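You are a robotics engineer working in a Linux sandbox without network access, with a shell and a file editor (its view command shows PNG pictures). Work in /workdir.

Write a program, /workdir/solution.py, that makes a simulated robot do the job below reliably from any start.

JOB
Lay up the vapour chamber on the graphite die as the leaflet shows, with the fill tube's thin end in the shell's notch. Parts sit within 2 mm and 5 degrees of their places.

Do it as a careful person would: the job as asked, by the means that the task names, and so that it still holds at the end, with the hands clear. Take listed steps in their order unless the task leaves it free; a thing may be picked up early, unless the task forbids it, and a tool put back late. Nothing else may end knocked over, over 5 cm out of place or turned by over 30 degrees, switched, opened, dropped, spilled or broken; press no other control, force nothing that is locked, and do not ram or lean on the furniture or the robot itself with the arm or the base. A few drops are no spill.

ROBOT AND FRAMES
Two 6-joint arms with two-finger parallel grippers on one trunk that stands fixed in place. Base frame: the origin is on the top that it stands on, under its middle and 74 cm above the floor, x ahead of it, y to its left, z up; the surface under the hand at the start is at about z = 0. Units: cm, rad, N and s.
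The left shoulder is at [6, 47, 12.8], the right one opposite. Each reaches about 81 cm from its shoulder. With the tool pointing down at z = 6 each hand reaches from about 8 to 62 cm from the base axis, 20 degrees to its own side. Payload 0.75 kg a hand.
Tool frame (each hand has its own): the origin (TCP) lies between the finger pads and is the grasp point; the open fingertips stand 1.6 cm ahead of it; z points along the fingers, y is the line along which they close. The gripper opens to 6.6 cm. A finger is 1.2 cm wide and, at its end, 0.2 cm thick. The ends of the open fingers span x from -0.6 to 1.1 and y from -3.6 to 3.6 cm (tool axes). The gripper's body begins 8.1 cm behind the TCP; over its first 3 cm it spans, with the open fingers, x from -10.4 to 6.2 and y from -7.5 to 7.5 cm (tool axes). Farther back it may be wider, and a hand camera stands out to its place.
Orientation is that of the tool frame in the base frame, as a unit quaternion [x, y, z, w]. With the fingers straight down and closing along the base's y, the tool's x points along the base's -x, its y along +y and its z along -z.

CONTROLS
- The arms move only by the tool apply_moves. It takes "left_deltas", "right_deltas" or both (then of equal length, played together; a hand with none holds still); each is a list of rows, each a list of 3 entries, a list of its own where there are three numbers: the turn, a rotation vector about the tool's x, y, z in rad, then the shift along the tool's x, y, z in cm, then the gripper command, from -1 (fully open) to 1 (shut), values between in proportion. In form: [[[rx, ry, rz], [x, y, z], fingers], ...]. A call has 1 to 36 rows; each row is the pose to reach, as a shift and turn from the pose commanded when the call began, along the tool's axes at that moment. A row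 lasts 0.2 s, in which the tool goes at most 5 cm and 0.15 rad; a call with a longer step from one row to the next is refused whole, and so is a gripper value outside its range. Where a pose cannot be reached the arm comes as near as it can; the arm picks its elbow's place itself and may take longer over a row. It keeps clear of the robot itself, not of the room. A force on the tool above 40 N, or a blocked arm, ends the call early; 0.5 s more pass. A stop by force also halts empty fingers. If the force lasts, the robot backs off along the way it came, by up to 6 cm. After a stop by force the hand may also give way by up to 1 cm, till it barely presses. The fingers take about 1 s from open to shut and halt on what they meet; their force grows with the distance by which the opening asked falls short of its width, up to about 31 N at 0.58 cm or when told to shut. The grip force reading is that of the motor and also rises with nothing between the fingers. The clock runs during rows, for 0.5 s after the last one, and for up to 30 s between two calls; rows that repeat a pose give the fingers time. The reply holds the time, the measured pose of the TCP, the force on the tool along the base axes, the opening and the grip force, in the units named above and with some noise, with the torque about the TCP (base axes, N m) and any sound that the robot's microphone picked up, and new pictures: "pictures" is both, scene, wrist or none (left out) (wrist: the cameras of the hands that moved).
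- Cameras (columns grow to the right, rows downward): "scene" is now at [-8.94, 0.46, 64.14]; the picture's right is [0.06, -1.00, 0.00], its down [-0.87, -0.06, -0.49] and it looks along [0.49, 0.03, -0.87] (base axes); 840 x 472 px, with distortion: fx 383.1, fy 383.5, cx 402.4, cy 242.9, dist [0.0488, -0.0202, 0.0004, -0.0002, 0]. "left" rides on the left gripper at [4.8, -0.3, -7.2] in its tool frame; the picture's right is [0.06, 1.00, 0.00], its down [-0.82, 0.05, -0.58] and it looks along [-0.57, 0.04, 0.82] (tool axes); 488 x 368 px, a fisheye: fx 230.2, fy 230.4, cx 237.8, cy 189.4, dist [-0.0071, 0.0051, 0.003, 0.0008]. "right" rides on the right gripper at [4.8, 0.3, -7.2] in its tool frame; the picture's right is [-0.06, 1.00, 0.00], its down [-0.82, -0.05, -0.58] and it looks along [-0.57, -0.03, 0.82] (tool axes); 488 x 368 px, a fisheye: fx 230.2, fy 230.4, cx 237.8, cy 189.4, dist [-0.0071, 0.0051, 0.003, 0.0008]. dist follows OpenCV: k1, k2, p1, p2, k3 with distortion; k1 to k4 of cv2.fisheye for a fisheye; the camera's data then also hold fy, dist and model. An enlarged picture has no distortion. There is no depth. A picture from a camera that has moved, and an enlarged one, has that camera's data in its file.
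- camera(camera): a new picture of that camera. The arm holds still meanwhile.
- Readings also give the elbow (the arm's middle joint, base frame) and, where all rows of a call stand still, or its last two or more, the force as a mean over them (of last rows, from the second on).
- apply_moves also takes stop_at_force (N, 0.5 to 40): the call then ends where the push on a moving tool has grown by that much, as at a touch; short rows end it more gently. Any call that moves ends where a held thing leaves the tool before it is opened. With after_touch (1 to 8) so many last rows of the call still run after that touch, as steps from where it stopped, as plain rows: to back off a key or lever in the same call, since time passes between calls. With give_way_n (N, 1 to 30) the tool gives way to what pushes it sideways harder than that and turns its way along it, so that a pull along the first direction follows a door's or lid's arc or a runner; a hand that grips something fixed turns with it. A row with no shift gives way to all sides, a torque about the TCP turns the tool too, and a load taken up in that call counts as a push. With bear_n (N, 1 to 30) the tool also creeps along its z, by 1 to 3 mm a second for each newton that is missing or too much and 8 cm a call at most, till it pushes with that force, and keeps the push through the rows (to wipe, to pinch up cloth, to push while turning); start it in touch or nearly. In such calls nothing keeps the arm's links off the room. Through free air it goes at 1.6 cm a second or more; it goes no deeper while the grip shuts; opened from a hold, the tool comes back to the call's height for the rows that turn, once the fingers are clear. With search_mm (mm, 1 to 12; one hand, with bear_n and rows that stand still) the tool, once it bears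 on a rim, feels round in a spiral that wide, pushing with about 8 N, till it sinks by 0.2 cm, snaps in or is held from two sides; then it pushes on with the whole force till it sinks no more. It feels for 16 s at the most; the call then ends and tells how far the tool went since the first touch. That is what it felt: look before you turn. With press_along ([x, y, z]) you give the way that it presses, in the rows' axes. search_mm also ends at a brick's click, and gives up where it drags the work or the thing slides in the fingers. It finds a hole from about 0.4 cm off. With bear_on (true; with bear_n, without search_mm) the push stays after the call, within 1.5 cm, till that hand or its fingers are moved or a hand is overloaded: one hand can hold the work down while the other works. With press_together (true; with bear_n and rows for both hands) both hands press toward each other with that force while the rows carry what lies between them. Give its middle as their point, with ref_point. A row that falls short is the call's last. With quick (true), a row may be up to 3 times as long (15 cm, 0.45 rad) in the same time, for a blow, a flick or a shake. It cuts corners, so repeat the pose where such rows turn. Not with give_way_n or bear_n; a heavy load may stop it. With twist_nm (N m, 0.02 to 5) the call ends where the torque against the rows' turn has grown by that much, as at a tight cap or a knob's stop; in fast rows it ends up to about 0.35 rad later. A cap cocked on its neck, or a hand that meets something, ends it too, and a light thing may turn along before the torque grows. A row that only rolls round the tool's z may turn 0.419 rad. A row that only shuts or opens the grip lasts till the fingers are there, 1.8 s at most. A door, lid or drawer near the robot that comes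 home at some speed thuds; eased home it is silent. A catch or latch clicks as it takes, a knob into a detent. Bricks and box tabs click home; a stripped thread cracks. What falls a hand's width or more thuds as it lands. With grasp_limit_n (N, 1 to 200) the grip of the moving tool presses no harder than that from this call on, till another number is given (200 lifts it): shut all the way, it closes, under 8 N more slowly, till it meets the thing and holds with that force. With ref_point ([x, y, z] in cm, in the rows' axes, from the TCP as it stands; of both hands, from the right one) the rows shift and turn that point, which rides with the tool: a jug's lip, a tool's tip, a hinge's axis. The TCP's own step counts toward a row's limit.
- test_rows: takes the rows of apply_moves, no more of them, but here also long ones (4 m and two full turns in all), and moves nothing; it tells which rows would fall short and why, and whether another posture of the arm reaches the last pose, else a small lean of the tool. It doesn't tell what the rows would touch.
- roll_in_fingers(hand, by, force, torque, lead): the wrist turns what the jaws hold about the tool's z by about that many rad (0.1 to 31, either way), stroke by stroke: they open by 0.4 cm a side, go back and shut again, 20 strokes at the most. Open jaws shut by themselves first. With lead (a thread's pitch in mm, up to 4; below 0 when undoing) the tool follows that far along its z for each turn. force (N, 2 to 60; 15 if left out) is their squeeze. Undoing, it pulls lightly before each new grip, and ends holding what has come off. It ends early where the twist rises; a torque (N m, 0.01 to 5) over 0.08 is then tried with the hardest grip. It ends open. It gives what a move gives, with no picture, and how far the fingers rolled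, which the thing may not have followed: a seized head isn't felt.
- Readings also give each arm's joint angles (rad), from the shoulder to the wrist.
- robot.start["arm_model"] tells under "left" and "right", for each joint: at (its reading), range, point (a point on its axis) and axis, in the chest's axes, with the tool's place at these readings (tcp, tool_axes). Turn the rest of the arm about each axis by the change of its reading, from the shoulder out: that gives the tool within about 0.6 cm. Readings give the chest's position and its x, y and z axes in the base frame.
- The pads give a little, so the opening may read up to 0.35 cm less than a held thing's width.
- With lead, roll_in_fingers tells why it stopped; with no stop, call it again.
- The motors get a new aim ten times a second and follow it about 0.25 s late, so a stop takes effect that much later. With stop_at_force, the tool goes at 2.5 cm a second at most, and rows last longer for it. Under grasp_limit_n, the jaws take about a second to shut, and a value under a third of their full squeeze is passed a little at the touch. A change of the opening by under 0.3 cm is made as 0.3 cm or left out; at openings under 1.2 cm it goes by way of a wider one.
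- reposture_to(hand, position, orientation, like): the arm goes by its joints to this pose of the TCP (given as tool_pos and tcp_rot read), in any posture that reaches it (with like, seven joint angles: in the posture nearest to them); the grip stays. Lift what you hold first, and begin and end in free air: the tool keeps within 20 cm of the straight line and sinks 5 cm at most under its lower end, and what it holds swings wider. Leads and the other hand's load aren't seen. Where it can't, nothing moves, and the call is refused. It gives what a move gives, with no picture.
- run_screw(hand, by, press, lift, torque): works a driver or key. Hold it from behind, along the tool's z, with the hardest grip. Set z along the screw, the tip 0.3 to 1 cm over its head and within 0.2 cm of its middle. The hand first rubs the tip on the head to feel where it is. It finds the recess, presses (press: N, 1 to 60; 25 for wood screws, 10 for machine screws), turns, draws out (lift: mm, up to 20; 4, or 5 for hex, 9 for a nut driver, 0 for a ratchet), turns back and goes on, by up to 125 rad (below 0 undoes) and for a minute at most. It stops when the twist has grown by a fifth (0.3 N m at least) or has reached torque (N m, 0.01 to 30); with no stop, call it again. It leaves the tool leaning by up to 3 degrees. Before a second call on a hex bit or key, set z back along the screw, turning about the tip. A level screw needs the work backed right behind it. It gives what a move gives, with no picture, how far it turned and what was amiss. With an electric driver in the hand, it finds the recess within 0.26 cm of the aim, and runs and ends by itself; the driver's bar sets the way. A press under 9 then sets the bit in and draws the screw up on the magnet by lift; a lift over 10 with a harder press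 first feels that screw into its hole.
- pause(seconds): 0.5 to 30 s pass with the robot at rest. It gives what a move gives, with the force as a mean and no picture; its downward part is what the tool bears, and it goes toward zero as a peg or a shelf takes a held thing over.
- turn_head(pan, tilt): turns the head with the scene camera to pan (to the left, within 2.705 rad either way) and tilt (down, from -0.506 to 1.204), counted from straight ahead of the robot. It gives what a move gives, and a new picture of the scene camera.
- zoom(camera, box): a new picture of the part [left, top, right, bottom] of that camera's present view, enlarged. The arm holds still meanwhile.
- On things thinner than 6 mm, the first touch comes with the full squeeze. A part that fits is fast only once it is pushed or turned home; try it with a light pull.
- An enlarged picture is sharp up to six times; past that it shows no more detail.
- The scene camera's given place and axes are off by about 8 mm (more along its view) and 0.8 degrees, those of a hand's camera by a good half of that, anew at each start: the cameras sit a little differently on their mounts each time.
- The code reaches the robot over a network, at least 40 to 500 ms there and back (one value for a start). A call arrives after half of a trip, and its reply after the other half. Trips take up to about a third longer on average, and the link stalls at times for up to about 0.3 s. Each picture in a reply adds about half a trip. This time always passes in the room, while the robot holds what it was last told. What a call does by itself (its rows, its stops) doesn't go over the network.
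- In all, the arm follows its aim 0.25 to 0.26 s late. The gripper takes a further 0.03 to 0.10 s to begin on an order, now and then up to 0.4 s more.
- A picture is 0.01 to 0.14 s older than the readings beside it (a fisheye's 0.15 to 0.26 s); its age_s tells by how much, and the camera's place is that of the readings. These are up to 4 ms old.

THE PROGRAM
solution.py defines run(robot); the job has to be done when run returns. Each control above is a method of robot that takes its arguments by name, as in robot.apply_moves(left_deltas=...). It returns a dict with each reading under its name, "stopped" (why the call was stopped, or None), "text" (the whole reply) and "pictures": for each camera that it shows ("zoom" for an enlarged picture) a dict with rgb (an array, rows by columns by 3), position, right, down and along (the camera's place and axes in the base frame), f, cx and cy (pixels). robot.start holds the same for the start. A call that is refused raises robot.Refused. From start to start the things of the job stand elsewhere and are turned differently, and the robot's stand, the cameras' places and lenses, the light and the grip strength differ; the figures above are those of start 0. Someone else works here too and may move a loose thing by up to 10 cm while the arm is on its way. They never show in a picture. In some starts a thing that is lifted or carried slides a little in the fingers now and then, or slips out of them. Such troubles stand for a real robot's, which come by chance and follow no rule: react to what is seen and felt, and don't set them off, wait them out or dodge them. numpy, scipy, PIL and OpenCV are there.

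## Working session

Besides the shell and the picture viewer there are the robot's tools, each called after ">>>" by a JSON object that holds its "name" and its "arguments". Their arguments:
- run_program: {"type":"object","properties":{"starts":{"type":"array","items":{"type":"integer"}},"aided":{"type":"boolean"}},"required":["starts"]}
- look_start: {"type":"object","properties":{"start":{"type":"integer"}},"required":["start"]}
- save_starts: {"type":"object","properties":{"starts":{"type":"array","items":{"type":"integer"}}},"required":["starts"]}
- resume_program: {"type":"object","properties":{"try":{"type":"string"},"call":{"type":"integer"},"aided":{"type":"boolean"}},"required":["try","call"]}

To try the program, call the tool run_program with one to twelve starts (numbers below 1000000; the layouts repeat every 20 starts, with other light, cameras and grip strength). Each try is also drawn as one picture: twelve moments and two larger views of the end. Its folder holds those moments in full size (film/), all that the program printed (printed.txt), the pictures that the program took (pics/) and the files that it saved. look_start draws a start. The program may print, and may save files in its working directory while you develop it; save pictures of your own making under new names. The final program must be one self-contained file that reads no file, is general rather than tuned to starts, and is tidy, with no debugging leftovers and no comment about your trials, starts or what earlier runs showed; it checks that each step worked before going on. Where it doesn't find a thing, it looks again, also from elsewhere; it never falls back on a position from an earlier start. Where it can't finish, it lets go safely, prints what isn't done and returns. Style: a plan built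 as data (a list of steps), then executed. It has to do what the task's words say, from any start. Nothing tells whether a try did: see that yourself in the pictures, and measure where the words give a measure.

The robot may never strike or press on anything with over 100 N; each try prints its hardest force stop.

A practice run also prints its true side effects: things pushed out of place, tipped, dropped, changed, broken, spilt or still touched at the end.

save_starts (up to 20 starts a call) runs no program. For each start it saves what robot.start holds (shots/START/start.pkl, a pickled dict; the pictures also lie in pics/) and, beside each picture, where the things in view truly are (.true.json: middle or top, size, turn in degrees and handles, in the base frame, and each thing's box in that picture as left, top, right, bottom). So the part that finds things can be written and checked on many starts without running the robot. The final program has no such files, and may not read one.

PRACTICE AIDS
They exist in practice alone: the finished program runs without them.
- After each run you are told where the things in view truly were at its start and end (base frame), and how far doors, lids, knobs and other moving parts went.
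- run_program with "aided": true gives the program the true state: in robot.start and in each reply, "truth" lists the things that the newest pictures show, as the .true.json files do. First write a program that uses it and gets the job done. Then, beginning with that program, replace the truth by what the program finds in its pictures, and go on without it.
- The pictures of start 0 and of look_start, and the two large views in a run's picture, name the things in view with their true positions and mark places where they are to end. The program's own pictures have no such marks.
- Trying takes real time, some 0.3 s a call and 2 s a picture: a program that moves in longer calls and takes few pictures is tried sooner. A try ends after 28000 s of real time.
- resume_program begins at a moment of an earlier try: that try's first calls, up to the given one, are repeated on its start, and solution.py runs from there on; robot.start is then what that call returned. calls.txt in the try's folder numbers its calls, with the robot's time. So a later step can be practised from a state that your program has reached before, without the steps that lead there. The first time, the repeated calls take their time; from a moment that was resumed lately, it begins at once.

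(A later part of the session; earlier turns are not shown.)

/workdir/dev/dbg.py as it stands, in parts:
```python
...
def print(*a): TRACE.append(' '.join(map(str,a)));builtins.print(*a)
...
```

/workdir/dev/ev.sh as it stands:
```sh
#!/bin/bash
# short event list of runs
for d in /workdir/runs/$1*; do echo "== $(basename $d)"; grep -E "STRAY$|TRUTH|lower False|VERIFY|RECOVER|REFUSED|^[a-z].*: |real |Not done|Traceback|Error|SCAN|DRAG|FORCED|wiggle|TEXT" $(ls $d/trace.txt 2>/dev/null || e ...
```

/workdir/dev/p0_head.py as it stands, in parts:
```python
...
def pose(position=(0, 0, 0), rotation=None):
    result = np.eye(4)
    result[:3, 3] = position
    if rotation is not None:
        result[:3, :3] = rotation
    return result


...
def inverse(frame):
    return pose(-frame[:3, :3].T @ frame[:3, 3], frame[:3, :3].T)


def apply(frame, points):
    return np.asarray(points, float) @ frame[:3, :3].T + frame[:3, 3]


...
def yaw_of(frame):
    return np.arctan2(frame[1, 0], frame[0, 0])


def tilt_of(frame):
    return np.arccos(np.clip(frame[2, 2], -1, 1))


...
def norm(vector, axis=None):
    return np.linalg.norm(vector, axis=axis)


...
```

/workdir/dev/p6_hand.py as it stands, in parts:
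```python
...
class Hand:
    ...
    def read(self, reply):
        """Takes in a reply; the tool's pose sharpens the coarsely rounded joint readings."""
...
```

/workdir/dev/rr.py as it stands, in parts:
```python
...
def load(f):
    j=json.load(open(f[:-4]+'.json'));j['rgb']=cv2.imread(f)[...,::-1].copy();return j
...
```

```bash
cd /workdir/dev; X="RECOVER|wiggle|VERIFY.* True" W=190 ./ev.sh 031_start31; X="RECOVER|wiggle|VERIFY.* True" W=190 ./ev.sh 031_start37; grep -h "^\[.*real " /workdir/runs/031*/trace.txt
```

```text
== 031_start31
wick over the posts: stopped in row 9 (left hand): the held thing left the tool; the commanded pose is now the measured one
[116 165] TRUTH wick [([15.0, 4.4, 2.1], -83.0, 6)]
[116 165] PICK wick left cost 5.37 tips [-1.07  0.   -0.12] [ 0.  0. -1.] at [14.99  5.12  2.21] tilt 5 STRAY
[120 199] PICK wick left cost 5.42 tips [-1.07  0.   -0.12] [ 0.  0. -1.] at [15.1   5.14  2.  ] tilt 7 STRAY
[124 216] DRAG wick [15.1   5.14  2.  ]
[124 216] DRAG plan [13.89  4.97  2.06] z [ 0.  0. -1.] y [ 1. -0. -0.] shift [-2.77  1.15  0.  ] room 0.6118307204471711
[124 216] PICK wick left cost 5.42 tips [0.  1.2 0.2] [ 0.01  0.12 -0.99] at [15.1   5.14  2.  ] tilt 7 STRAY
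wick over the posts: the wick had to be drawn into the open first
[155 272] TRUTH wick [([13.6, 5.0, 1.9], -81.0, 0)]
[155 272] PICK wick right cost 1.57 tips [-1.07  0.   -0.12] [ 0.  0. -1.] at [13.61  5.72  1.94] tilt 0 STRAY
[162 321] PICK wick left cost 2.25 tips [ 1.07  0.   -0.12] [ 0.  0. -1.] at [13.64  5.74  1.82] tilt 0 STRAY
wick over the posts: the wick has turned in the fingers
[206 385] TRUTH wick [([30.3, 21.9, 0.1], -103.0, 0)]
[206 385] SCAN wick 30.11696381491623 22.869257043430164
[214 418] PICK wick left cost 1.49 tips [ 0.    0.   -0.12] [ 0.  0. -1.] at [30.13 23.14  0.33] tilt 0 STRAY
[218 441] PICK wick left cost 1.52 tips [ 0.    0.   -0.12] [ 0.  0. -1.] at [30.17 22.94  0.28] tilt 1 STRAY
wick over the posts: stopped in row 3 (left hand): the held thing left the tool; the commanded pose is now the measured one
[254 497] TRUTH wick [([30.6, 21.9, 0.1], -102.0, 0)]
[254 497] PICK wick left cost 3.57 tips [ 0.    0.   -0.12] [ 0.  0. -1.] at [30.43 22.91 -0.08] tilt 0 STRAY
[258 530] PICK wick left cost 6.18 tips [ 0.    0.   -0.12] [ 0.  0. -1.] at [30.33 22.92 -0.01] tilt 6 STRAY
wick over the posts: stopped in row 3 (left hand): the held thing left the tool; the commanded pose is now the measured one
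[294 597] TRUTH wick [([31.0, 22.0, 0.1], -102.0, 0)]
[294 597] PICK wick left cost 3.94 tips [-1.07  0.   -0.12] [ 0.  0. -1.] at [30.79 22.95 -0.09] tilt 0 STRAY
[298 628] PICK wick left cost 2.94 tips [-1.07  0.   -0.12] [ 0.  0. -1.] at [30.81 22.94  0.01] tilt 0 STRAY
[366 743] FORCED DROP ring share 0.61 [17.41 -4.73  9.28] tilt 0
ring on post 1: forced drop
[387 762] TRUTH ring [([16.3, -17.4, 2.0], -96.0, 0), ([7.2, 1.0, 0.2], -168.0, 0), ([15.3, -26.4, 2.0], -96.0, 0)]
[387 762] PICK ring left cost 1.51 tips [ 0.    0.   -0.12] [ 0.  0. -1.] at [7.3  1.62 0.03] tilt 2 STRAY
[393 830] PICK ring right cost 0.13 tips [ 0.    0.   -0.12] [ 0.  0. -1.] at [7.27 1.69 0.21] tilt 1 STRAY
[398 844] TEXT apply_moves ["right hand out of reach, approached as far as the arm can: row 3 (row 3: the arm would meet the robot's body; short by 3.1 cm and 0.0 rad)"]
[402 853] TEXT apply_moves ["right hand out of reach, approached as far as the arm can: row 1 (row 1: the arm would meet the robot's body; short by 0.8 cm and 0.035 rad)"]
[403 854] TEXT apply_moves ["right hand out of reach, approached as far as the arm can: row 1 (row 1: the arm would meet the robot's body; short by 1.7 cm and 0.017 rad)"]
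[404 854] TEXT apply_moves ["right hand out of reach, approached as far as the arm can: row 1 (row 1: the arm would meet the robot's body; short by 1.1 cm and 0.017 rad)"]
[405 856] TEXT apply_moves ["right hand out of reach, approached as far as the arm can: row 5 (row 5: the arm would meet the robot's body; short by 0.8 cm and 0.017 rad)"]
ring on post 1: the right hand does not come to rest where it should
[417 866] TRUTH ring [([16.3, -17.4, 2.0], -96.0, 0), ([7.2, 1.0, 0.2], -168.0, 0), ([15.3, -26.4, 2.0], -96.0, 0)]
[417 866] PICK ring left cost 0.18 tips [ 0.    0.   -0.12] [ 0.  0. -1.] at [7.29 1.61 0.15] tilt 0 STRAY
[421 878] PICK ring left cost 0.48 tips [ 0.    0.   -0.12] [ 0.  0. -1.] at [7.36 1.62 0.11] tilt 0 STRAY
[430 903] TEXT apply_moves ["left hand out of reach, approached as far as the arm can: row 1 (row 1: the arm would meet the robot's body; short by 0.9 cm and 0.035 rad)"]
[431 904] TEXT apply_moves ["left hand out of reach, approached as far as the arm can: row 4 (row 4: the arm would meet the robot's body; short by 0.9 cm and 0.017 rad)"]
[433 908] TEXT apply_moves ["left hand out of reach, approached as far as the arm can: row 6 (row 6: the arm would meet the robot's body; short by 0.4 cm and 0.0 rad)"]
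ring on post 1: the left hand does not come to rest where it should
[445 918] TRUTH ring [([16.3, -17.4, 2.0], -96.0, 0), ([7.2, 1.0, 0.2], -168.0, 0), ([15.3, -26.4, 2.0], -96.0, 0)]
[445 918] SCAN ring 7.269414675958245 1.610633789213565
[455 954] PICK ring left cost 1.49 tips [ 0.    0.   -0.12] [ 0.  0. -1.] at [7.29 1.56 0.01] tilt 1 STRAY
[459 960] PICK ring left cost 0.24 tips [ 0.    0.   -0.12] [ 0.  0. -1.] at [7.36 1.62 0.12] tilt 0 STRAY
[463 969] DRAG ring [7.36 1.61 0.09]
[463 969] DRAG plan [7.36 2.09 0.49] z [-0. -0. -1.] y [ 1. -0.  0.] shift [0. 3. 0.] room 0.7904880027398555
[463 969] PICK ring left cost 0.24 tips [ 0.48 -0.    0.4 ] [ 0.  0. -1.] at [7.36 1.61 0.09] tilt 0 STRAY
[468 988] TEXT apply_moves ["left hand out of reach, approached as far as the arm can: row 2 (row 2: the arm would meet the robot's body; short by 1.8 cm and 0.0 rad)"]
[474 1002] TEXT apply_moves ["left hand out of reach, approached as far as the arm can: row 3 (row 3: the arm would meet the robot's body; short by 1.0 cm and 0.0 rad)"]
[475 1003] TEXT apply_moves ["left hand out of reach, approached as far as the arm can: row 1 (row 1: the arm would meet the robot's body; short by 1.6 cm and 0.035 rad)"]
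[476 1004] TEXT apply_moves ["left hand out of reach, approached as far as the arm can: row 1 (row 1: the arm would meet the robot's body; short by 1.1 cm and 0.017 rad)"]
[477 1005] TEXT apply_moves ["left hand out of reach, approached as far as the arm can: row 1 (row 1: the arm would meet the robot's body; short by 1.1 cm and 0.017 rad)"]
ring on post 1: the left hand does not come to rest where it should
[482 1012] TEXT apply_moves ['left hand out of reach, approached as far as the arm can: row 1 (row 1: joint 5 at its end (1 is at the shoulder); short by 3.0 cm and 0.017 rad)']
[493 1020] TRUTH ring [([16.3, -17.4, 2.0], -96.0, 0), ([7.2, 1.0, 0.2], -168.0, 0), ([15.3, -26.4, 2.0], -96.0, 0)]
[493 1020] PICK ring left cost 0.36 tips [ 0.    0.   -0.12] [ 0.  0. -1.] at [7.29 1.61 0.13] tilt 0 STRAY
[497 1032] PICK ring left cost 0.58 tips [ 0.    0.   -0.12] [ 0.  0. -1.] at [7.39 1.69 0.11] tilt 1 STRAY
[506 1056] TEXT apply_moves ["left hand out of reach, approached as far as the arm can: row 3 (row 3: the arm would meet the robot's body; short by 1.0 cm and 0.017 rad)"]
[507 1058] TEXT apply_moves ["left hand out of reach, approached as far as the arm can: row 4 (row 4: the arm would meet the robot's body; short by 1.0 cm and 0.017 rad)"]
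ring on post 1: the left hand does not come to rest where it should
[521 1072] TRUTH ring [([16.3, -17.4, 2.0], -96.0, 0), ([7.2, 1.0, 0.2], -168.0, 0), ([15.3, -26.4, 2.0], -96.0, 0)]
[521 1072] PICK ring left cost 0.26 tips [ 0.    0.   -0.12] [ 0.  0. -1.] at [7.28 1.62 0.17] tilt 0 STRAY
[525 1085] PICK ring left cost 0.63 tips [ 0.    0.   -0.12] [ 0.  0. -1.] at [7.36 1.57 0.1 ] tilt 1 STRAY
[534 1112] TEXT apply_moves ["left hand out of reach, approached as far as the arm can: row 1 (row 1: the arm would meet the robot's body; short by 0.7 cm and 0.035 rad)"]
[535 1114] TEXT apply_moves ["left hand out of reach, approached as far as the arm can: row 4 (row 4: the arm would meet the robot's body; short by 1.0 cm and 0.017 rad)"]
[537 1118] TEXT apply_moves ["left hand out of reach, approached as far as the arm can: row 6 (row 6: the arm would meet the robot's body; short by 0.8 cm and 0.017 rad)"]
ring on post 1: the left hand does not come to rest where it should
[549 1128] TRUTH ring [([16.3, -17.4, 2.0], -96.0, 0), ([7.2, 1.0, 0.2], -168.0, 0), ([15.3, -26.4, 2.0], -96.0, 0)]
[549 1128] PICK ring right cost 0.28 tips [ 0.    0.   -0.12] [ 0.  0. -1.] at [7.29 1.62 0.13] tilt 0 STRAY
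[550 1141] TEXT apply_moves ["right hand out of reach, approached as far as the arm can: row 28 (row 28: the arm would meet the robot's body; short by 0.4 cm and 0.035 rad)"]
[553 1142] PICK ring right cost 0.25 tips [ 0.    0.   -0.12] [ 0.  0. -1.] at [7.3  1.62 0.14] tilt 1 STRAY
[563 1165] TEXT apply_moves ["right hand out of reach, approached as far as the arm can: row 4 (row 4: the arm would meet the robot's body; short by 0.4 cm and 0.0 rad)"]
[564 1167] TEXT apply_moves ["right hand out of reach, approached as far as the arm can: row 6 (row 6: the arm would meet the robot's body; short by 0.4 cm and 0.0 rad)"]
[566 1171] TEXT apply_moves ["right hand out of reach, approached as far as the arm can: row 6 (row 6: the arm would meet the robot's body; short by 0.6 cm and 0.017 rad)"]
ring on post 1: the right hand does not come to rest where it should
[578 1181] TRUTH ring [([16.3, -17.4, 2.0], -96.0, 0), ([7.2, 1.0, 0.2], -168.0, 0), ([15.3, -26.4, 2.0], -96.0, 0)]
[578 1181] SCAN ring 7.262859837390249 1.6111859088287475
[588 1216] PICK ring left cost 1.42 tips [ 0.    0.   -0.12] [ 0.  0. -1.] at [7.31 1.51 0.01] tilt 1 STRAY
[594 1236] PICK ring right cost 0.25 tips [ 0.    0.   -0.12] [ 0.  0. -1.] at [7.38 1.66 0.12] tilt 0 STRAY
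[598 1242] DRAG ring [7.3  1.7  0.13]
[598 1242] DRAG plan [7.49 2.14 0.53] z [-0. -0. -1.] y [-1.  0. -0.] shift [0. 3. 0.] room 0.8335130808188209
[598 1242] PICK ring right cost 0.25 tips [-0.48  0.    0.4 ] [ 0.01 -0.   -1.  ] at [7.3  1.7  0.13] tilt 0 STRAY
[603 1262] TEXT apply_moves ["right hand out of reach, approached as far as the arm can: row 3 (row 3: the arm would meet the robot's body; short by 1.6 cm and 0.0 rad)"]
[609 1270] TEXT apply_moves ["right hand out of reach, approached as far as the arm can: row 2 (row 2: the arm would meet the robot's body; short by 0.9 cm and 0.0 rad)"]
[610 1271] TEXT apply_moves ["right hand out of reach, approached as far as the arm can: row 1 (row 1: the arm would meet the robot's body; short by 1.8 cm and 0.035 rad)"]
[611 1272] TEXT apply_moves ["right hand out of reach, approached as far as the arm can: row 1 (row 1: the arm would meet the robot's body; short by 0.9 cm and 0.017 rad)"]
[612 1272] TEXT apply_moves ["right hand out of reach, approached as far as the arm can: row 1 (row 1: the arm would meet the robot's body; short by 1.1 cm and 0.017 rad)"]
ring on post 1: the right hand does not come to rest where it should
[628 1288] TRUTH ring [([16.3, -17.4, 2.0], -96.0, 0), ([7.2, 1.0, 0.2], -168.0, 0), ([15.3, -26.4, 2.0], -96.0, 0)]
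[628 1288] PICK ring left cost 0.36 tips [ 0.    0.   -0.12] [ 0.  0. -1.] at [7.28 1.61 0.16] tilt 0 STRAY
[632 1300] PICK ring left cost 1.08 tips [ 0.    0.   -0.12] [ 0.  0. -1.] at [7.35 1.6  0.09] tilt 1 STRAY
[641 1328] TEXT apply_moves ["left hand out of reach, approached as far as the arm can: row 1 (row 1: the arm would meet the robot's body; short by 0.9 cm and 0.052 rad)"]
[642 1330] TEXT apply_moves ["left hand out of reach, approached as far as the arm can: row 4 (row 4: the arm would meet the robot's body; short by 0.4 cm and 0.0 rad)"]
[644 1334] TEXT apply_moves ["left hand out of reach, approached as far as the arm can: row 6 (row 6: the arm would meet the robot's body; short by 0.5 cm and 0.0 rad)"]
ring on post 1: the left hand does not come to rest where it should
[656 1344] TRUTH ring [([16.3, -17.4, 2.0], -96.0, 0), ([7.2, 1.0, 0.2], -168.0, 0), ([15.3, -26.4, 2.0], -96.0, 0)]
[656 1344] PICK ring right cost 0.52 tips [ 0.    0.   -0.12] [ 0.  0. -1.] at [7.28 1.61 0.18] tilt 0 STRAY
[660 1356] PICK ring right cost 0.58 tips [ 0.    0.   -0.12] [ 0.  0. -1.] at [7.25 1.61 0.24] tilt 0 STRAY
[661 1363] TEXT apply_moves ["right hand out of reach, approached as far as the arm can: row 6 (row 6: the arm would meet the robot's body; short by 0.0 cm and 0.07 rad)"]
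[665 1373] TEXT apply_moves ["right hand out of reach, approached as far as the arm can: row 8 (row 8: the arm would meet the robot's body; short by 0.4 cm and 0.035 rad)"]
[669 1378] TEXT apply_moves ["right hand out of reach, approached as far as the arm can: row 5 (row 5: the arm would meet the robot's body; short by 0.8 cm and 0.017 rad)"]
[670 1379] TEXT apply_moves ["right hand out of reach, approached as far as the arm can: row 4 (row 4: the arm would meet the robot's body; short by 0.3 cm and 0.0 rad)"]
[671 1381] TEXT apply_moves ["right hand out of reach, approached as far as the arm can: row 6 (row 6: the arm would meet the robot's body; short by 0.7 cm and 0.017 rad)"]
[672 1383] TEXT apply_moves ["right hand out of reach, approached as far as the arm can: row 6 (row 6: the arm would meet the robot's body; short by 0.6 cm and 0.0 rad)"]
ring on post 1: the right hand does not come to rest where it should
[684 1394] TRUTH ring [([16.3, -17.4, 2.0], -96.0, 0), ([7.2, 1.0, 0.2], -168.0, 0), ([15.3, -26.4, 2.0], -96.0, 0)]
[684 1394] PICK ring right cost 0.83 tips [ 0.    0.   -0.12] [ 0.  0. -1.] at [7.27 1.62 0.18] tilt 0 STRAY
[688 1406] PICK ring right cost 0.89 tips [ 0.    0.   -0.12] [ 0.  0. -1.] at [7.26 1.65 0.19] tilt 0 STRAY
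[689 1419] TEXT apply_moves ["right hand out of reach, approached as far as the arm can: row 14 (row 14: the arm would meet the robot's body; short by 0.1 cm and 0.105 rad)"]
[693 1429] TEXT apply_moves ["right hand out of reach, approached as far as the arm can: row 3 (row 3: the arm would meet the robot's body; short by 0.7 cm and 0.017 rad)"]
[697 1438] TEXT apply_moves ["right hand out of reach, approached as far as the arm can: row 4 (row 4: the arm would meet the robot's body; short by 0.5 cm and 0.0 rad)"]
[698 1440] TEXT apply_moves ["right hand out of reach, approached as far as the arm can: row 5 (row 5: the arm would meet the robot's body; short by 0.9 cm and 0.017 rad)"]
[699 1441] TEXT apply_moves ["right hand out of reach, approached as far as the arm can: row 5 (row 5: the arm would meet the robot's body; short by 0.5 cm and 0.0 rad)"]
[700 1443] TEXT apply_moves ["right hand out of reach, approached as far as the arm can: row 6 (row 6: the arm would meet the robot's body; short by 0.4 cm and 0.0 rad)"]
ring on post 1: the right hand does not come to rest where it should
[712 1454] TRUTH ring [([16.3, -17.4, 2.0], -96.0, 0), ([7.2, 1.0, 0.2], -168.0, 0), ([15.3, -26.4, 2.0], -96.0, 0)]
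[712 1454] SCAN ring 7.286228674610143 1.6183583742077166
[720 1465] PICK ring right cost 1.48 tips [ 0.    0.   -0.12] [ 0.  0. -1.] at [7.29 1.53 0.  ] tilt 0 STRAY
[724 1489] PICK ring right cost 0.28 tips [ 0.    0.   -0.12] [ 0.  0. -1.] at [7.27 1.66 0.17] tilt 1 STRAY
[728 1501] DRAG ring [7.25 1.62 0.25]
[728 1501] DRAG plan [7.59 1.95 0.65] z [-0.  0. -1.] y [-1.  0. -0.] shift [0. 3. 0.] room 0.9462296775990577
[728 1501] PICK ring right cost 0.28 tips [-0.    0.48  0.4 ] [ 0.01  0.   -1.  ] at [7.25 1.62 0.25] tilt 0 STRAY
[733 1520] TEXT apply_moves ["right hand out of reach, approached as far as the arm can: row 3 (row 3: the arm would meet the robot's body; short by 1.4 cm and 0.0 rad)"]
[739 1528] TEXT apply_moves ["right hand out of reach, approached as far as the arm can: row 2 (row 2: the arm would meet the robot's body; short by 1.0 cm and 0.0 rad)"]
[740 1529] TEXT apply_moves ["right hand out of reach, approached as far as the arm can: row 1 (row 1: the arm would meet the robot's body; short by 1.6 cm and 0.017 rad)"]
[741 1530] TEXT apply_moves ["right hand out of reach, approached as far as the arm can: row 1 (row 1: the arm would meet the robot's body; short by 1.1 cm and 0.017 rad)"]
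[742 1531] TEXT apply_moves ["right hand out of reach, approached as far as the arm can: row 1 (row 1: the arm would meet the robot's body; short by 0.9 cm and 0.017 rad)"]
ring on post 1: the right hand does not come to rest where it should
Not done: ring on post 1; ring on post 2; pressure block on the pins; ring weight on the block's peg
[758 1546] real 5192 s
== 031_start37
[138 199] FORCED DROP ring share 0.68 [ 25.68 -10.39   9.49] tilt 0
ring on post 1: forced drop
[160 216] TRUTH ring [([27.0, -9.0, 2.5], 25.0, 90), ([18.1, -24.8, 2.0], -70.0, 0), ([19.7, -29.1, 2.0], -70.0, 0)]
[160 216] SCAN ring 25.922468357043627 -10.267056686021228
[175 420] PICK ring left cost 3.85 tips [0.14 0.   0.06] [ 0.52  0.   -0.85] at [31.41 -5.7   4.47] tilt 57 STRAY
ring on post 1: the ring is not where it was
[193 441] TRUTH ring [([27.0, -9.0, 2.5], 25.0, 90), ([18.1, -24.8, 2.0], -70.0, 0), ([19.7, -29.1, 2.0], -70.0, 0)]
[193 441] SCAN ring 30.773304159331342 -6.359934697274931
[211 537] SCAN ring 25.922468357043627 -10.267056686021228
[227 711] PICK ring left cost 8.16 tips [0.14 0.   0.06] [ 0.52  0.   -0.85] at [29.61 -5.49  4.35] tilt 55 STRAY
ring on post 1: the ring is not where it was
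[246 732] TRUTH ring [([27.0, -9.0, 2.5], 25.0, 90), ([18.1, -24.8, 2.0], -70.0, 0), ([19.7, -29.1, 2.0], -70.0, 0)]
[246 732] SCAN ring 29.14264687624109 -5.555161903037272
[262 834] SCAN ring 25.922468357043627 -10.267056686021228
[278 1005] PICK ring left cost 8.56 tips [0.14 0.   0.06] [ 0.52  0.   -0.85] at [29.58 -5.61  4.47] tilt 57 STRAY
ring on post 1: the ring is not where it was
Not done: ring on post 1; ring on post 2; pressure block on the pins; ring weight on the block's peg
[297 1023] real 5043 s
[664 1329] real 4738 s
[465 971] real 3814 s
[584 1188] real 4568 s
[691 1464] real 5193 s
[540 1028] real 4181 s
[758 1546] real 5192 s
[544 1025] real 4296 s
[297 1023] real 5043 s
[517 986] real 4026 s
[524 1008] real 4174 s
```

```bash
cd /workdir/dev; for s in 24 27 29; do echo == $s; grep -nE "PUT DOWN|LET GO|STOPPED|grip|PICK|PLACE|DRAG|TRUTH|room|^[a-z]" /workdir/runs/031_start$s/trace.txt | awk '/PUT DOWN/{f=1} f{print; n++} n>26{exit}' | cut -c1-170; done; cat p5_arm.py
```

```text
== 24
54:[37 74] PUT DOWN shell
56:[40 83] LET GO [19.94  6.34  1.2 ]
57:[42 86]    grip 6.3 -> 6.26 0.0 [-0.6  1.6 -1.7] mm [0.5 0.2 0. ] deg
59:[45 90]    grip 6.6 -> 6.56 0.1 [ 0.2 -0.7  0.8] mm [-0.2 -0.   0.1] deg
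77:[55 96] TRUTH shell [([20.2, 7.2, 0.5], -90.0, 0)]
78:[55 96] PICK shell right cost 1.38 tips [-0.07  0.    0.11] [-0.2   0.   -0.98] at [20.01  6.51  0.42] tilt 0 STRAY
82:[59 142] PICK shell right cost 1.38 tips [-0.07  0.    0.11] [-0.2   0.   -0.98] at [20.18  6.43  0.12] tilt 0 STRAY
86:[63 155]    room 0.45
94:[77 186]    grip 0.0 -> 5.16 24.2 [-0.1  0.1 -0. ] mm [ 0.  0. -0.] deg
95:[77 186] PLACE shell on the die's pins [40.08 -0.79  3.4 ]
98:[80 190] STOPPED stopped in row 1 (right hand): the held thing left the tool; the commanded pose is now the measured one
99:shell on the die's pins: stopped in row 1 (right hand): the held thing left the tool; the commanded pose is now the measured one
101:[81 192] LET GO None
102:[83 194]    grip 1.1 -> 1.1 0.0 [1.1 4.4 6.4] mm [ 1.1 -0.5 -0.2] deg
104:[86 198]    grip 6.6 -> 6.6 0.1 [-0.2  4.3  9. ] mm [ 1.4 -0.4 -0.1] deg
121:[96 206] TRUTH shell [([19.9, 7.0, 0.5], -90.0, 0)]
122:[96 206] PICK shell right cost 1.52 tips [-0.07  0.    0.11] [-0.2   0.   -0.98] at [19.67  6.26  0.4 ] tilt 1 STRAY
126:[100 245] PICK shell right cost 1.50 tips [-0.07  0.    0.11] [-0.2   0.   -0.98] at [19.75  6.15  0.26] tilt 0 STRAY
130:[104 260]    room 0.55
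137:[117 288]    grip 0.0 -> 5.16 24.5 [0.4 0.2 0.6] mm [-0.1 -0.1  0.1] deg
138:[117 288] PLACE shell on the die's pins [40.08 -0.79  3.4 ]
188:[195 413] LET GO [40.1  -0.77  3.56]
189:[197 419]    grip 6.3 -> 6.26 0.1 [0.3 0.6 3.1] mm [ 0.3 -0.2  0.1] deg
191:[200 423]    grip 6.6 -> 6.56 0.0 [0.6 0.8 2.9] mm [ 0.2 -0.1  0.1] deg
195:[206 435] PICK wick left cost 1.43 tips [ 0.03  0.   -0.07] [ 0.2   0.   -0.98] at [35.33 23.51  1.8 ] tilt 0 
197:[210 440]    room 1.21
202:[221 457]    grip 0.0 -> 3.96 7.7 [ 0.9 -0.9  0.6] mm [-0.1 -0.1  0.1] deg
== 27
95:[108 174] PUT DOWN wick
97:[111 185] LET GO [28.85  8.97  0.25]
98:[113 187]    grip 5.1 -> 5.08 0.1 [-0.3  0.6 -0.1] mm [0.1 0.1 0.1] deg
100:[116 192]    grip 6.6 -> 6.57 0.0 [-0.7  0.5  0.5] mm [ 0.1  0.1 -0.1] deg
117:[127 198] TRUTH wick [([29.8, 10.8, 0.1], 91.0, 0)]
118:[127 198] PICK wick left cost 0.43 tips [ 0.    0.   -0.12] [ 0.  0. -1.] at [28.64  8.98  0.17] tilt 1 STRAY
121:[131 225] PICK wick left cost 1.72 tips [ 0.    0.   -0.12] [ 0.  0. -1.] at [28.86  9.    0.01] tilt 0 STRAY
124:[135 240]    room 0.17
131:[150 271]    grip 0.0 -> 3.97 9.5 [-0.3  0.1  0.1] mm [ 0.1 -0.   0. ] deg
132:[150 271] PLACE wick over the posts [23.89 -6.72  3.6 ]
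135:[156 286] STOPPED stopped in row 4 (left hand): the held thing left the tool; the commanded pose is now the measured one
136:wick over the posts: stopped in row 4 (left hand): the held thing left the tool; the commanded pose is now the measured one
138:[157 288] LET GO None
139:[159 290]    grip 1.1 -> 1.08 0.0 [-0.   0.2  6.5] mm [-0.5 -0.1 -0.1] deg
141:[162 294]    grip 6.6 -> 6.6 0.1 [ 0.6 -2.3  6.3] mm [-0.9 -0.3 -0.1] deg
161:[174 301] TRUTH wick [([19.7, -5.0, 3.6], -36.0, 22)]
162:[174 301] PICK wick left cost 2.92 tips [ 1.07  0.   -0.12] [ 0.  0. -1.] at [18.45 -6.67  3.73] tilt 21 STRAY
165:[178 354] PICK wick left cost 4.62 tips [ 1.07  0.   -0.12] [ 0.  0. -1.] at [18.56 -6.69  3.51] tilt 22 STRAY
168:[182 371] DRAG wick [18.56 -6.69  3.51]
169:[182 371] DRAG plan [16.51 -5.16  2.71] z [ 0. -0. -1.] y [ 1.  0. -0.] shift [-2.12  2.12  0.  ] room 1.2510175585024568
170:[182 371] PICK wick left cost 4.62 tips [-2.67  0.    0.2 ] [-0.37  0.   -0.93] at [18.56 -6.69  3.51] tilt 22 STRAY
174:[192 411]    grip 0.0 -> 0.0 25.6 [ 0.2  0.5 -0.8] mm [0.1 0.  0. ] deg
176:wick over the posts: the wick had to be drawn into the open first
178:[195 418] LET GO None
179:[197 421]    grip 1.1 -> 1.08 0.1 [-0.1 -0.2  0.2] mm [-0.1  0.   0.1] deg
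181:[200 425]    grip 6.6 -> 6.6 0.1 [-0.1  0.4  0.8] mm [0.1 0.  0. ] deg
202:[214 433] TRUTH wick [([19.2, -4.9, 3.4], -40.0, 19)]
== 29
86:[93 130] PUT DOWN wick
88:[96 141] LET GO [22.94 11.92  0.34]
89:[98 144]    grip 5.1 -> 5.07 0.0 [-0.  0. -0.] mm [0. 0. 0.] deg
91:[101 148]    grip 6.6 -> 6.59 0.1 [-0.3  0.5  0.6] mm [0.1 0.1 0. ] deg
108:[112 154] TRUTH wick [([22.7, 11.9, 0.1], -90.0, 0)]
109:[112 154] PICK wick left cost 0.38 tips [ 0.    0.   -0.12] [ 0.  0. -1.] at [22.81 12.1   0.26] tilt 1 STRAY
112:[116 184] PICK wick left cost 0.76 tips [ 0.    0.   -0.12] [ 0.  0. -1.] at [22.98 12.11  0.1 ] tilt 0 STRAY
115:[120 197]    room 0.23
123:[136 226]    grip 0.0 -> 3.96 9.3 [ 0.4 -1.1  0.4] mm [-0.1 -0.   0. ] deg
124:[136 226] PLACE wick over the posts [40.37 10.41  3.6 ]
126:[138 231] STOPPED stopped in row 12 (left hand): the held thing left the tool; the commanded pose is now the measured one
127:wick over the posts: stopped in row 12 (left hand): the held thing left the tool; the commanded pose is now the measured one
129:[139 233] LET GO None
130:[141 236]    grip 1.1 -> 1.11 0.0 [-0.2 -1.7  2.6] mm [-0.7 -0.1  0.2] deg
132:[144 240]    grip 6.6 -> 6.59 0.2 [-0.4 -0.3  2. ] mm [-0.2 -0.1  0. ] deg
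148:[155 245] TRUTH wick [([25.8, 10.0, 0.1], -36.0, 0)]
149:[155 245] PICK wick left cost 1.33 tips [ 0.    0.   -0.12] [ 0.  0. -1.] at [26.1  10.29  0.03] tilt 1 STRAY
152:[159 276] PICK wick left cost 0.86 tips [ 0.    0.   -0.12] [ 0.  0. -1.] at [26.19 10.33  0.09] tilt 0 STRAY
155:[163 289]    room 0.23
160:[176 315]    grip 0.0 -> 3.96 8.1 [-0.1  0.1  0.1] mm [0.  0.1 0.1] deg
161:[176 315] PLACE wick over the posts [40.37 10.41  3.6 ]
176:[199 346] LET GO [40.35 10.46  4.29]
177:[201 351]    grip 5.1 -> 5.07 0.1 [ 0.6 -0.6  1.8] mm [-0.1  0.   0. ] deg
179:[204 355]    grip 6.6 -> 6.59 0.1 [ 1.5 -0.7  0.9] mm [-0.2 -0.3  0. ] deg
183:[208 361] PICK ring left cost 0.05 tips [ 0.    0.   -0.12] [ 0.  0. -1.] at [23.91 -3.    1.8 ] tilt 0 
185:[212 365]    room 0.84
194:[227 387]    grip 0.0 -> 1.44 9.0 [ 0.2  0.1 -1. ] mm [-0. -0.  0.] deg


# ---------------------------------------------------------------- the arms

JOINTS = [0, 1, 3, 4, 5, 6]
FULL_OPENING = 6.6
TRAVEL_HEIGHT = 12.0


def tool_down(yaw):
    """The tool's axes with the fingers straight down and its x, the camera's side, toward yaw."""
    return turn(UP * yaw) @ np.diag([1.0, -1.0, -1.0])


class Arm:
    """An arm's kinematics, and a Kalman filter for where its camera truly is.

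    The filter's state holds six numbers each for the errors of the base, the joints' zeros, their
    sag, their sag under a load, the camera's mount, and a local rest that fades with travel.
    """

    REST = np.array([0.15, 0.15, 0.15, 0.008, 0.008, 0.008])
    PLAY = np.array([0.03, 0.03, 0.03, 0.002, 0.002, 0.002])
    UNTRIED = np.diag(np.r_[1.2, 1.2, 0.3, 0.004, 0.004, 0.015, [0.025] * 6, [0.02] * 6,
                            [0.03] * 6, [0.3] * 3, [0.008] * 3, REST] ** 2)

    def __init__(self, start, side):
        model = start["arm_model"][side]
        chest = pose(start["chest position"], np.array(start["chest axes"]).T)
        self.zero, self.limits = np.array(model["at"])[JOINTS], np.array(model["range"])[JOINTS]
        self.pivots = apply(chest, np.array(model["point"])[JOINTS])
        self.axes = unit(np.array(model["axis"])[JOINTS]) @ chest[:3, :3].T
        axes = Rotation.from_matrix(np.array(model["tool_axes"]).T).as_matrix()
        self.tool_at_zero = chest @ pose(model["tcp"], axes)
        self.mount = inverse(self.tool_at_zero) @ View.stated_frame(start["pictures"][side])
        self.errors, self.doubt = np.zeros(36), self.UNTRIED
        self.seen_at, self.load = self.zero, 0.0

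    def chain(self, joints):
        """The tool's pose as the motors read it, and its Jacobian."""
        frame, axes, pivots = np.eye(4), [], []
        for axis, pivot, spin in zip(self.axes, self.pivots,
                                     turn(self.axes * (joints - self.zero)[:, None])):
            axes.append(frame[:3, :3] @ axis)
            pivots.append(apply(frame, pivot))
            frame = frame @ pose(pivot - spin @ pivot, spin)
        frame = frame @ self.tool_at_zero
        return frame, np.vstack([np.cross(axes, frame[:3, 3] - pivots).T, np.transpose(axes)])

    def tool(self, joints):
        return self.chain(joints)[0]

    def camera(self, joints, errors=None):
        """The camera's true pose at these joint readings."""
        base, zeros, sag, loaded, mount, rest = (self.errors if errors is None
                                                 else errors).reshape(6, 6)
        levers = self.chain(joints)[1][2] / 40
        tool = self.tool(joints + zeros + levers * (sag + loaded * self.load))
        return nudge(nudge(np.eye(4), base) @ tool @ nudge(self.mount, mount), rest)

    def solve(self, frame, joints, forward=None):
        """The joints near these that bring forward (default: the tool) to frame, or None."""
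        for _ in range(40):
            tool, jacobian = self.chain(joints)
            now = forward(joints) if forward else tool
            jacobian[:3] += np.cross(jacobian[3:].T, now[:3, 3] - tool[:3, 3]).T
            miss = gap(frame, now)
            if norm(miss * [1, 1, 1, 20, 20, 20]) < 0.002:
                return joints
            step = np.linalg.lstsq(jacobian, miss, rcond=None)[0]
            joints = joints + step / max(1, np.abs(step).max() / 0.4)
        return None

    def posture(self, frame):
        """Rough joint angles, elbow up, for a tool that points downward at frame."""
        offset = frame[:3, 3] - self.pivots[0]
        joints = np.array([np.arctan2(offset[1], offset[0]) * self.axes[0, 2], 0, 1.4, 0, 1.7, 0])
        tool, jacobian = self.chain(joints)
        joints[5] = wrap(yaw_of(frame) - yaw_of(tool)) * np.sign(jacobian[5, 5])
        return joints

    def allows(self, joints, margin=0.05):
        return joints is not None and bool(
            ((joints > self.limits[:, 0] + margin) & (joints < self.limits[:, 1] - margin)).all())

    def sensitivity(self, joints):
        now = self.camera(joints)
        return np.array([gap(self.camera(joints, self.errors + 1e-5 * e), now)
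                         for e in np.eye(36)]).T / 1e-5

    def expect(self, joints):
        """The camera's expected pose and its covariance, after the travel since the last look."""
        kept = np.r_[np.ones(30), [np.exp(-norm(joints - self.seen_at) / 0.5)] * 6]
        self.errors, self.doubt = self.errors * kept, self.doubt * np.outer(kept, kept)
        self.doubt[30:, 30:] += np.diag(self.REST ** 2 * (1 - kept[30:] ** 2) + self.PLAY ** 2)
        self.seen_at = joints
        slopes = self.sensitivity(joints)
        return self.camera(joints), slopes @ self.doubt @ slopes.T

    def learn(self, joints, frame, doubt):
        """Takes in the camera's pose and covariance, as fitted with the expectation as prior."""
        for _ in range(3):
            slopes = self.sensitivity(joints)
            expected = slopes @ self.doubt @ slopes.T
            gain = self.doubt @ slopes.T @ np.linalg.inv(expected)
            self.errors = self.errors + gain @ gap(frame, self.camera(joints))
        self.doubt = self.doubt - gain @ (expected - doubt) @ gain.T
```

View /workdir/runs/031_start31/film.png

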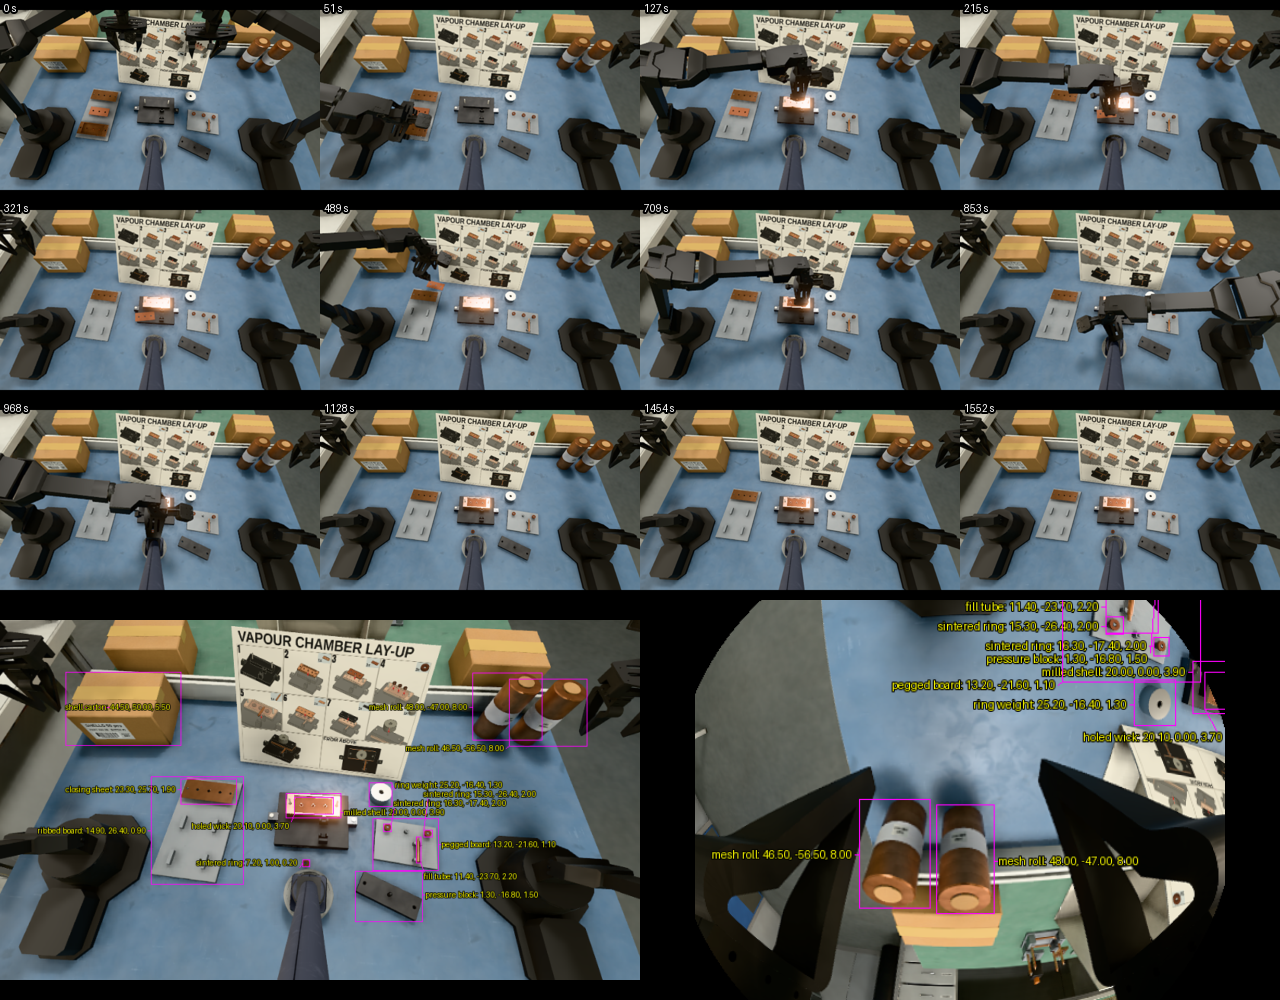

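```bash
cd /workdir/dev; export OMP_NUM_THREADS=1 OPENBLAS_NUM_THREADS=1; cat > y1.py <<'E'
import pickle,glob,sys,numpy as np
exec(''.join(open(f).read() for f in sorted(glob.glob('p[0-9]_*.py'))))
np.set_printoptions(precision=1,suppress=True,linewidth=190)
REC,LOOKS,SURVEYS=pickle.load(open('/workdir/runs/031_start31/rec.pkl','rb'))
box=np.array([(x,y,z) for x in np.linspace(-10.4,6.2,12) for y in np.linspace(-7.5,7.5,11) for z in (-8.1,-11.1)])
last=None
for i,(n,k,o) in enumerate(REC):
    if n!='apply_moves' or i<385: continue
    side='left' if 'left_deltas' in k else 'right'
    T=pose(o[side+'_tool_pos'],Rotation.from_quat(o[side+'_tcp_rot']).as_matrix())
    if norm(T[:2,3])>14: continue
    P=apply(T,box);bl="robot's body" in o['text']
    m=inverse(T)@np.array([0,0,T[2,3]+9.5,1])
    s=(side[0],bl,tuple(np.round(m[:2]/0.7)),round(T[2,3]/2))
    if s!=last: print(i,side[0],'BLOCKED' if bl else '       ',T[:3,3],'yaw %4.0f'%np.degrees(yaw_of(T)),'tilt %.0f'%(180-np.degrees(tilt_of(T))),'mast in tool',m[:2],'w',o[side+'_gripper_width'])
    last=s
E
python3 y1.py | head -90
```

```text
388 l         [ 7.5  0.8 13.9] yaw -159 tilt 2 mast in tool [7.2 1.5] w 2.73
394 r         [ 6.5  1.3 14.1] yaw  -69 tilt 1 mast in tool [-1.2  6.7] w 2.65
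398 r BLOCKED [7.2 1.6 8.7] yaw  -70 tilt 1 mast in tool [-1.2  7.4] w 2.65
405 r BLOCKED [7.2 1.5 9.1] yaw  -70 tilt 1 mast in tool [-1.1  7.2] w 2.65
406 r         [7.3 1.5 9.1] yaw  -70 tilt 1 mast in tool [-1.1  7.2] w 2.65
407 r         [ 6.8  2.  22.8] yaw  -70 tilt 4 mast in tool [-0.7  6.5] w 2.65
418 l         [ 7.2  0.2 13.8] yaw   87 tilt 4 mast in tool [-0.8 -6.7] w 2.73
422 l         [ 7.3  0.7 13.7] yaw -115 tilt 3 mast in tool [3.7 5.8] w 2.73
426 l         [7.2 0.6 6. ] yaw -116 tilt 3 mast in tool [3.6 5.7] w 2.73
430 l BLOCKED [7.2 0.6 5.8] yaw -116 tilt 3 mast in tool [3.6 5.8] w 2.73
432 l         [7.2 0.9 5.8] yaw -115 tilt 3 mast in tool [3.7 5.6] w 2.73
433 l BLOCKED [7.2 0.7 6. ] yaw -115 tilt 4 mast in tool [3.5 5.6] w 2.73
434 l         [7.2 0.7 6. ] yaw -115 tilt 4 mast in tool [3.5 5.6] w 2.73
435 l         [ 6.7  0.3 18. ] yaw -114 tilt 6 mast in tool [2.8 5. ] w 2.73
446 r         [ 7.   1.3 14.4] yaw  -92 tilt 1 mast in tool [1.4 7.2] w 6.55
456 l         [ 7.1  0.  13.7] yaw   88 tilt 3 mast in tool [-0.4 -6.7] w 2.73
468 l BLOCKED [7.4 0.7 9.9] yaw   87 tilt 3 mast in tool [-1.1 -6.8] w 2.73
472 l         [ 7.5  0.9 13.6] yaw   88 tilt 3 mast in tool [-1.  -6.9] w 2.73
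474 l BLOCKED [ 7.4  0.1 11. ] yaw   88 tilt 4 mast in tool [-0.6 -6.7] w 0.0
475 l BLOCKED [ 7.3  0.1 11. ] yaw   88 tilt 4 mast in tool [-0.7 -6.6] w 0.0
478 l         [ 7.2  0.1 10.9] yaw   88 tilt 4 mast in tool [-0.7 -6.6] w 0.0
479 l         [ 6.  -0.6 19.8] yaw   88 tilt 7 mast in tool [-0.2 -5. ] w 0.0
481 l         [ 4.8 -0.7 32.5] yaw   90 tilt 11 mast in tool [-0.5 -3.2] w 1.09
482 l         [ 4.7 -0.8 33.2] yaw   89 tilt 12 mast in tool [-0.5 -3. ] w 1.09
483 l         [ 4.6 -1.1 32.4] yaw   89 tilt 12 mast in tool [-0.  -2.9] w 6.55
494 l         [ 7.6  0.6 14. ] yaw  155 tilt 3 mast in tool [ 6.1 -3.6] w 2.54
498 l         [ 7.6  0.8 13.8] yaw -137 tilt 3 mast in tool [5.8 4.2] w 2.54
502 l         [7.4 0.9 5.4] yaw -138 tilt 3 mast in tool [5.8 3.9] w 2.54
506 l BLOCKED [7.3 0.5 5.2] yaw -138 tilt 4 mast in tool [5.5 3.9] w 2.54
507 l BLOCKED [6.8 0.3 5.7] yaw -138 tilt 5 mast in tool [4.8 3.6] w 2.54
508 l         [7.  0.3 5.9] yaw -137 tilt 5 mast in tool [5.2 3.7] w 2.54
509 l         [7.  0.6 5.4] yaw -137 tilt 4 mast in tool [5.3 3.6] w 2.54
511 l         [ 5.8  0.4 17.8] yaw -136 tilt 8 mast in tool [4.2 2.4] w 2.54
522 l         [ 7.1  0.4 13.7] yaw   43 tilt 3 mast in tool [-5.3 -4. ] w 2.54
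526 l         [ 7.5  0.3 13.5] yaw  132 tilt 3 mast in tool [ 4.4 -5.6] w 2.54
530 l         [7.6 0.5 5.4] yaw  132 tilt 3 mast in tool [ 4.3 -5.6] w 2.54
534 l BLOCKED [7.7 0.4 5.3] yaw  132 tilt 4 mast in tool [ 4.3 -5.6] w 2.54
536 l         [7.  0.2 6. ] yaw  132 tilt 5 mast in tool [ 3.9 -4.9] w 2.54
537 l BLOCKED [6.9 0.2 6.1] yaw  133 tilt 5 mast in tool [ 3.8 -4.7] w 2.54
538 l         [6.9 0.2 6.1] yaw  133 tilt 5 mast in tool [ 3.8 -4.8] w 2.54
539 l         [ 5.8  0.  18.6] yaw  134 tilt 8 mast in tool [ 2.8 -3.5] w 2.54
550 r BLOCKED [ 7.5 -1.3 14.4] yaw  -10 tilt 2 mast in tool [-7.9 -0.1] w 2.73
554 r         [ 7.8 -0.9 14.7] yaw  -55 tilt 2 mast in tool [-5.6  5.8] w 2.73
558 r         [ 7.5 -0.7  6.1] yaw  -55 tilt 2 mast in tool [-5.1  5.8] w 2.73
562 r         [ 7.8 -0.8  3.8] yaw  -55 tilt 1 mast in tool [-5.3  6. ] w 2.73
563 r BLOCKED [ 7.5 -0.2  4.9] yaw  -55 tilt 1 mast in tool [-4.6  6. ] w 2.73
564 r BLOCKED [7.3 0.1 5.5] yaw  -55 tilt 2 mast in tool [-4.4  5.9] w 2.73
565 r         [7.2 0.3 5.8] yaw  -54 tilt 2 mast in tool [-4.3  5.9] w 2.73
566 r BLOCKED [7.1 0.8 6.3] yaw  -55 tilt 3 mast in tool [-3.8  6. ] w 2.73
567 r         [7.1 0.7 6.3] yaw  -55 tilt 2 mast in tool [-3.8  6. ] w 2.73
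568 r         [ 7.8 -1.  17.2] yaw  -65 tilt 5 mast in tool [-4.8  5.9] w 2.73
579 r         [ 7.1  1.  14.1] yaw  -92 tilt 1 mast in tool [1.1 7.2] w 6.59
589 l         [ 7.5  0.3 14. ] yaw  132 tilt 4 mast in tool [ 4.2 -5.4] w 2.54
595 r         [ 7.3  1.3 14.1] yaw -115 tilt 1 mast in tool [4.3 6.3] w 2.69
599 r         [ 7.3  1.9 14.4] yaw  -91 tilt 2 mast in tool [2.  7.5] w 2.69
603 r BLOCKED [7.5 1.9 7.5] yaw  -93 tilt 2 mast in tool [2.  7.5] w 2.69
607 r         [7.5 1.6 8. ] yaw  -93 tilt 1 mast in tool [1.9 7.6] w 2.69
609 r BLOCKED [7.3 2.3 8.2] yaw  -93 tilt 2 mast in tool [2.3 7.3] w 0.0
613 r         [7.2 2.3 8.1] yaw  -93 tilt 2 mast in tool [2.3 7.2] w 0.0
614 r         [ 6.4  3.  13.7] yaw  -93 tilt 4 mast in tool [2.7 6.2] w 0.0
616 r         [ 5.5  3.4 23.4] yaw  -93 tilt 7 mast in tool [2.5 4.9] w 1.09
617 r         [ 4.5  3.5 30.5] yaw  -94 tilt 11 mast in tool [2.  3.7] w 1.09
629 l         [ 7.1  0.4 13.8] yaw   65 tilt 3 mast in tool [-3.3 -5.8] w 2.54
633 l         [ 7.3  0.7 13.6] yaw -115 tilt 3 mast in tool [3.6 5.8] w 2.54
637 l         [7.3 0.8 5.7] yaw -116 tilt 3 mast in tool [3.7 5.8] w 2.54
641 l BLOCKED [7.3 0.8 5.5] yaw -116 tilt 3 mast in tool [3.8 5.7] w 2.54
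643 l         [7.3 1.  5.5] yaw -115 tilt 3 mast in tool [3.8 5.7] w 2.54
644 l BLOCKED [7.2 1.2 5.6] yaw -115 tilt 3 mast in tool [3.9 5.5] w 2.54
645 l         [7.2 1.2 5.5] yaw -115 tilt 3 mast in tool [3.9 5.5] w 2.54
646 l         [ 6.7  1.  17.9] yaw -114 tilt 5 mast in tool [3.2 5. ] w 2.54
657 r         [ 6.8  1.  14.3] yaw  -47 tilt 2 mast in tool [-4.1  5.8] w 2.65
661 r BLOCKED [ 6.8  0.9 13.7] yaw  -14 tilt 2 mast in tool [-6.7  2.5] w 2.65
665 r BLOCKED [6.5 0.9 7.8] yaw  -21 tilt 3 mast in tool [-6.2  3.2] w 2.65
669 r BLOCKED [6.8 1.  6.2] yaw  -21 tilt 2 mast in tool [-6.2  3.4] w 2.65
670 r BLOCKED [6.5 1.  6.4] yaw  -21 tilt 1 mast in tool [-5.8  3.4] w 2.65
673 r         [6.3 0.8 5.8] yaw  -22 tilt 2 mast in tool [-5.7  3.3] w 2.65
674 r         [ 6.2  2.1 19.2] yaw  -64 tilt 2 mast in tool [-0.5  6.6] w 2.65
685 r         [ 6.7  1.3 14. ] yaw  -91 tilt 1 mast in tool [1.3 6.8] w 2.65
689 r BLOCKED [ 6.6  1.1 13.7] yaw  -14 tilt 1 mast in tool [-6.4  2.6] w 2.65
693 r BLOCKED [6.7 1.1 9.1] yaw  -19 tilt 2 mast in tool [-6.3  3.1] w 2.65
697 r BLOCKED [6.4 1.4 7.8] yaw  -20 tilt 2 mast in tool [-5.8  3.3] w 2.65
700 r BLOCKED [6.  1.3 8.2] yaw  -20 tilt 1 mast in tool [-5.2  3.2] w 2.65
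701 r         [6.  1.3 8.1] yaw  -20 tilt 1 mast in tool [-5.3  3.2] w 2.65
702 r         [ 4.6  2.4 21.8] yaw  -37 tilt 3 mast in tool [-2.   4.2] w 2.65
713 r         [ 6.9  1.  14.1] yaw  -91 tilt 1 mast in tool [1.1 7. ] w 6.55
721 r         [ 6.8  1.1 13.9] yaw  -24 tilt 1 mast in tool [-6.   3.8] w 2.65
725 r         [ 6.8  1.3 14. ] yaw  -47 tilt 2 mast in tool [-4.   5.9] w 2.65
729 r         [ 7.4  1.6 14.3] yaw  -92 tilt 2 mast in tool [1.7 7.5] w 2.65
733 r BLOCKED [7.6 1.7 7.2] yaw  -92 tilt 1 mast in tool [1.7 7.6] w 2.65
737 r         [7.6 1.1 7.5] yaw  -92 tilt 0 mast in tool [1.5 7.6] w 2.65
```

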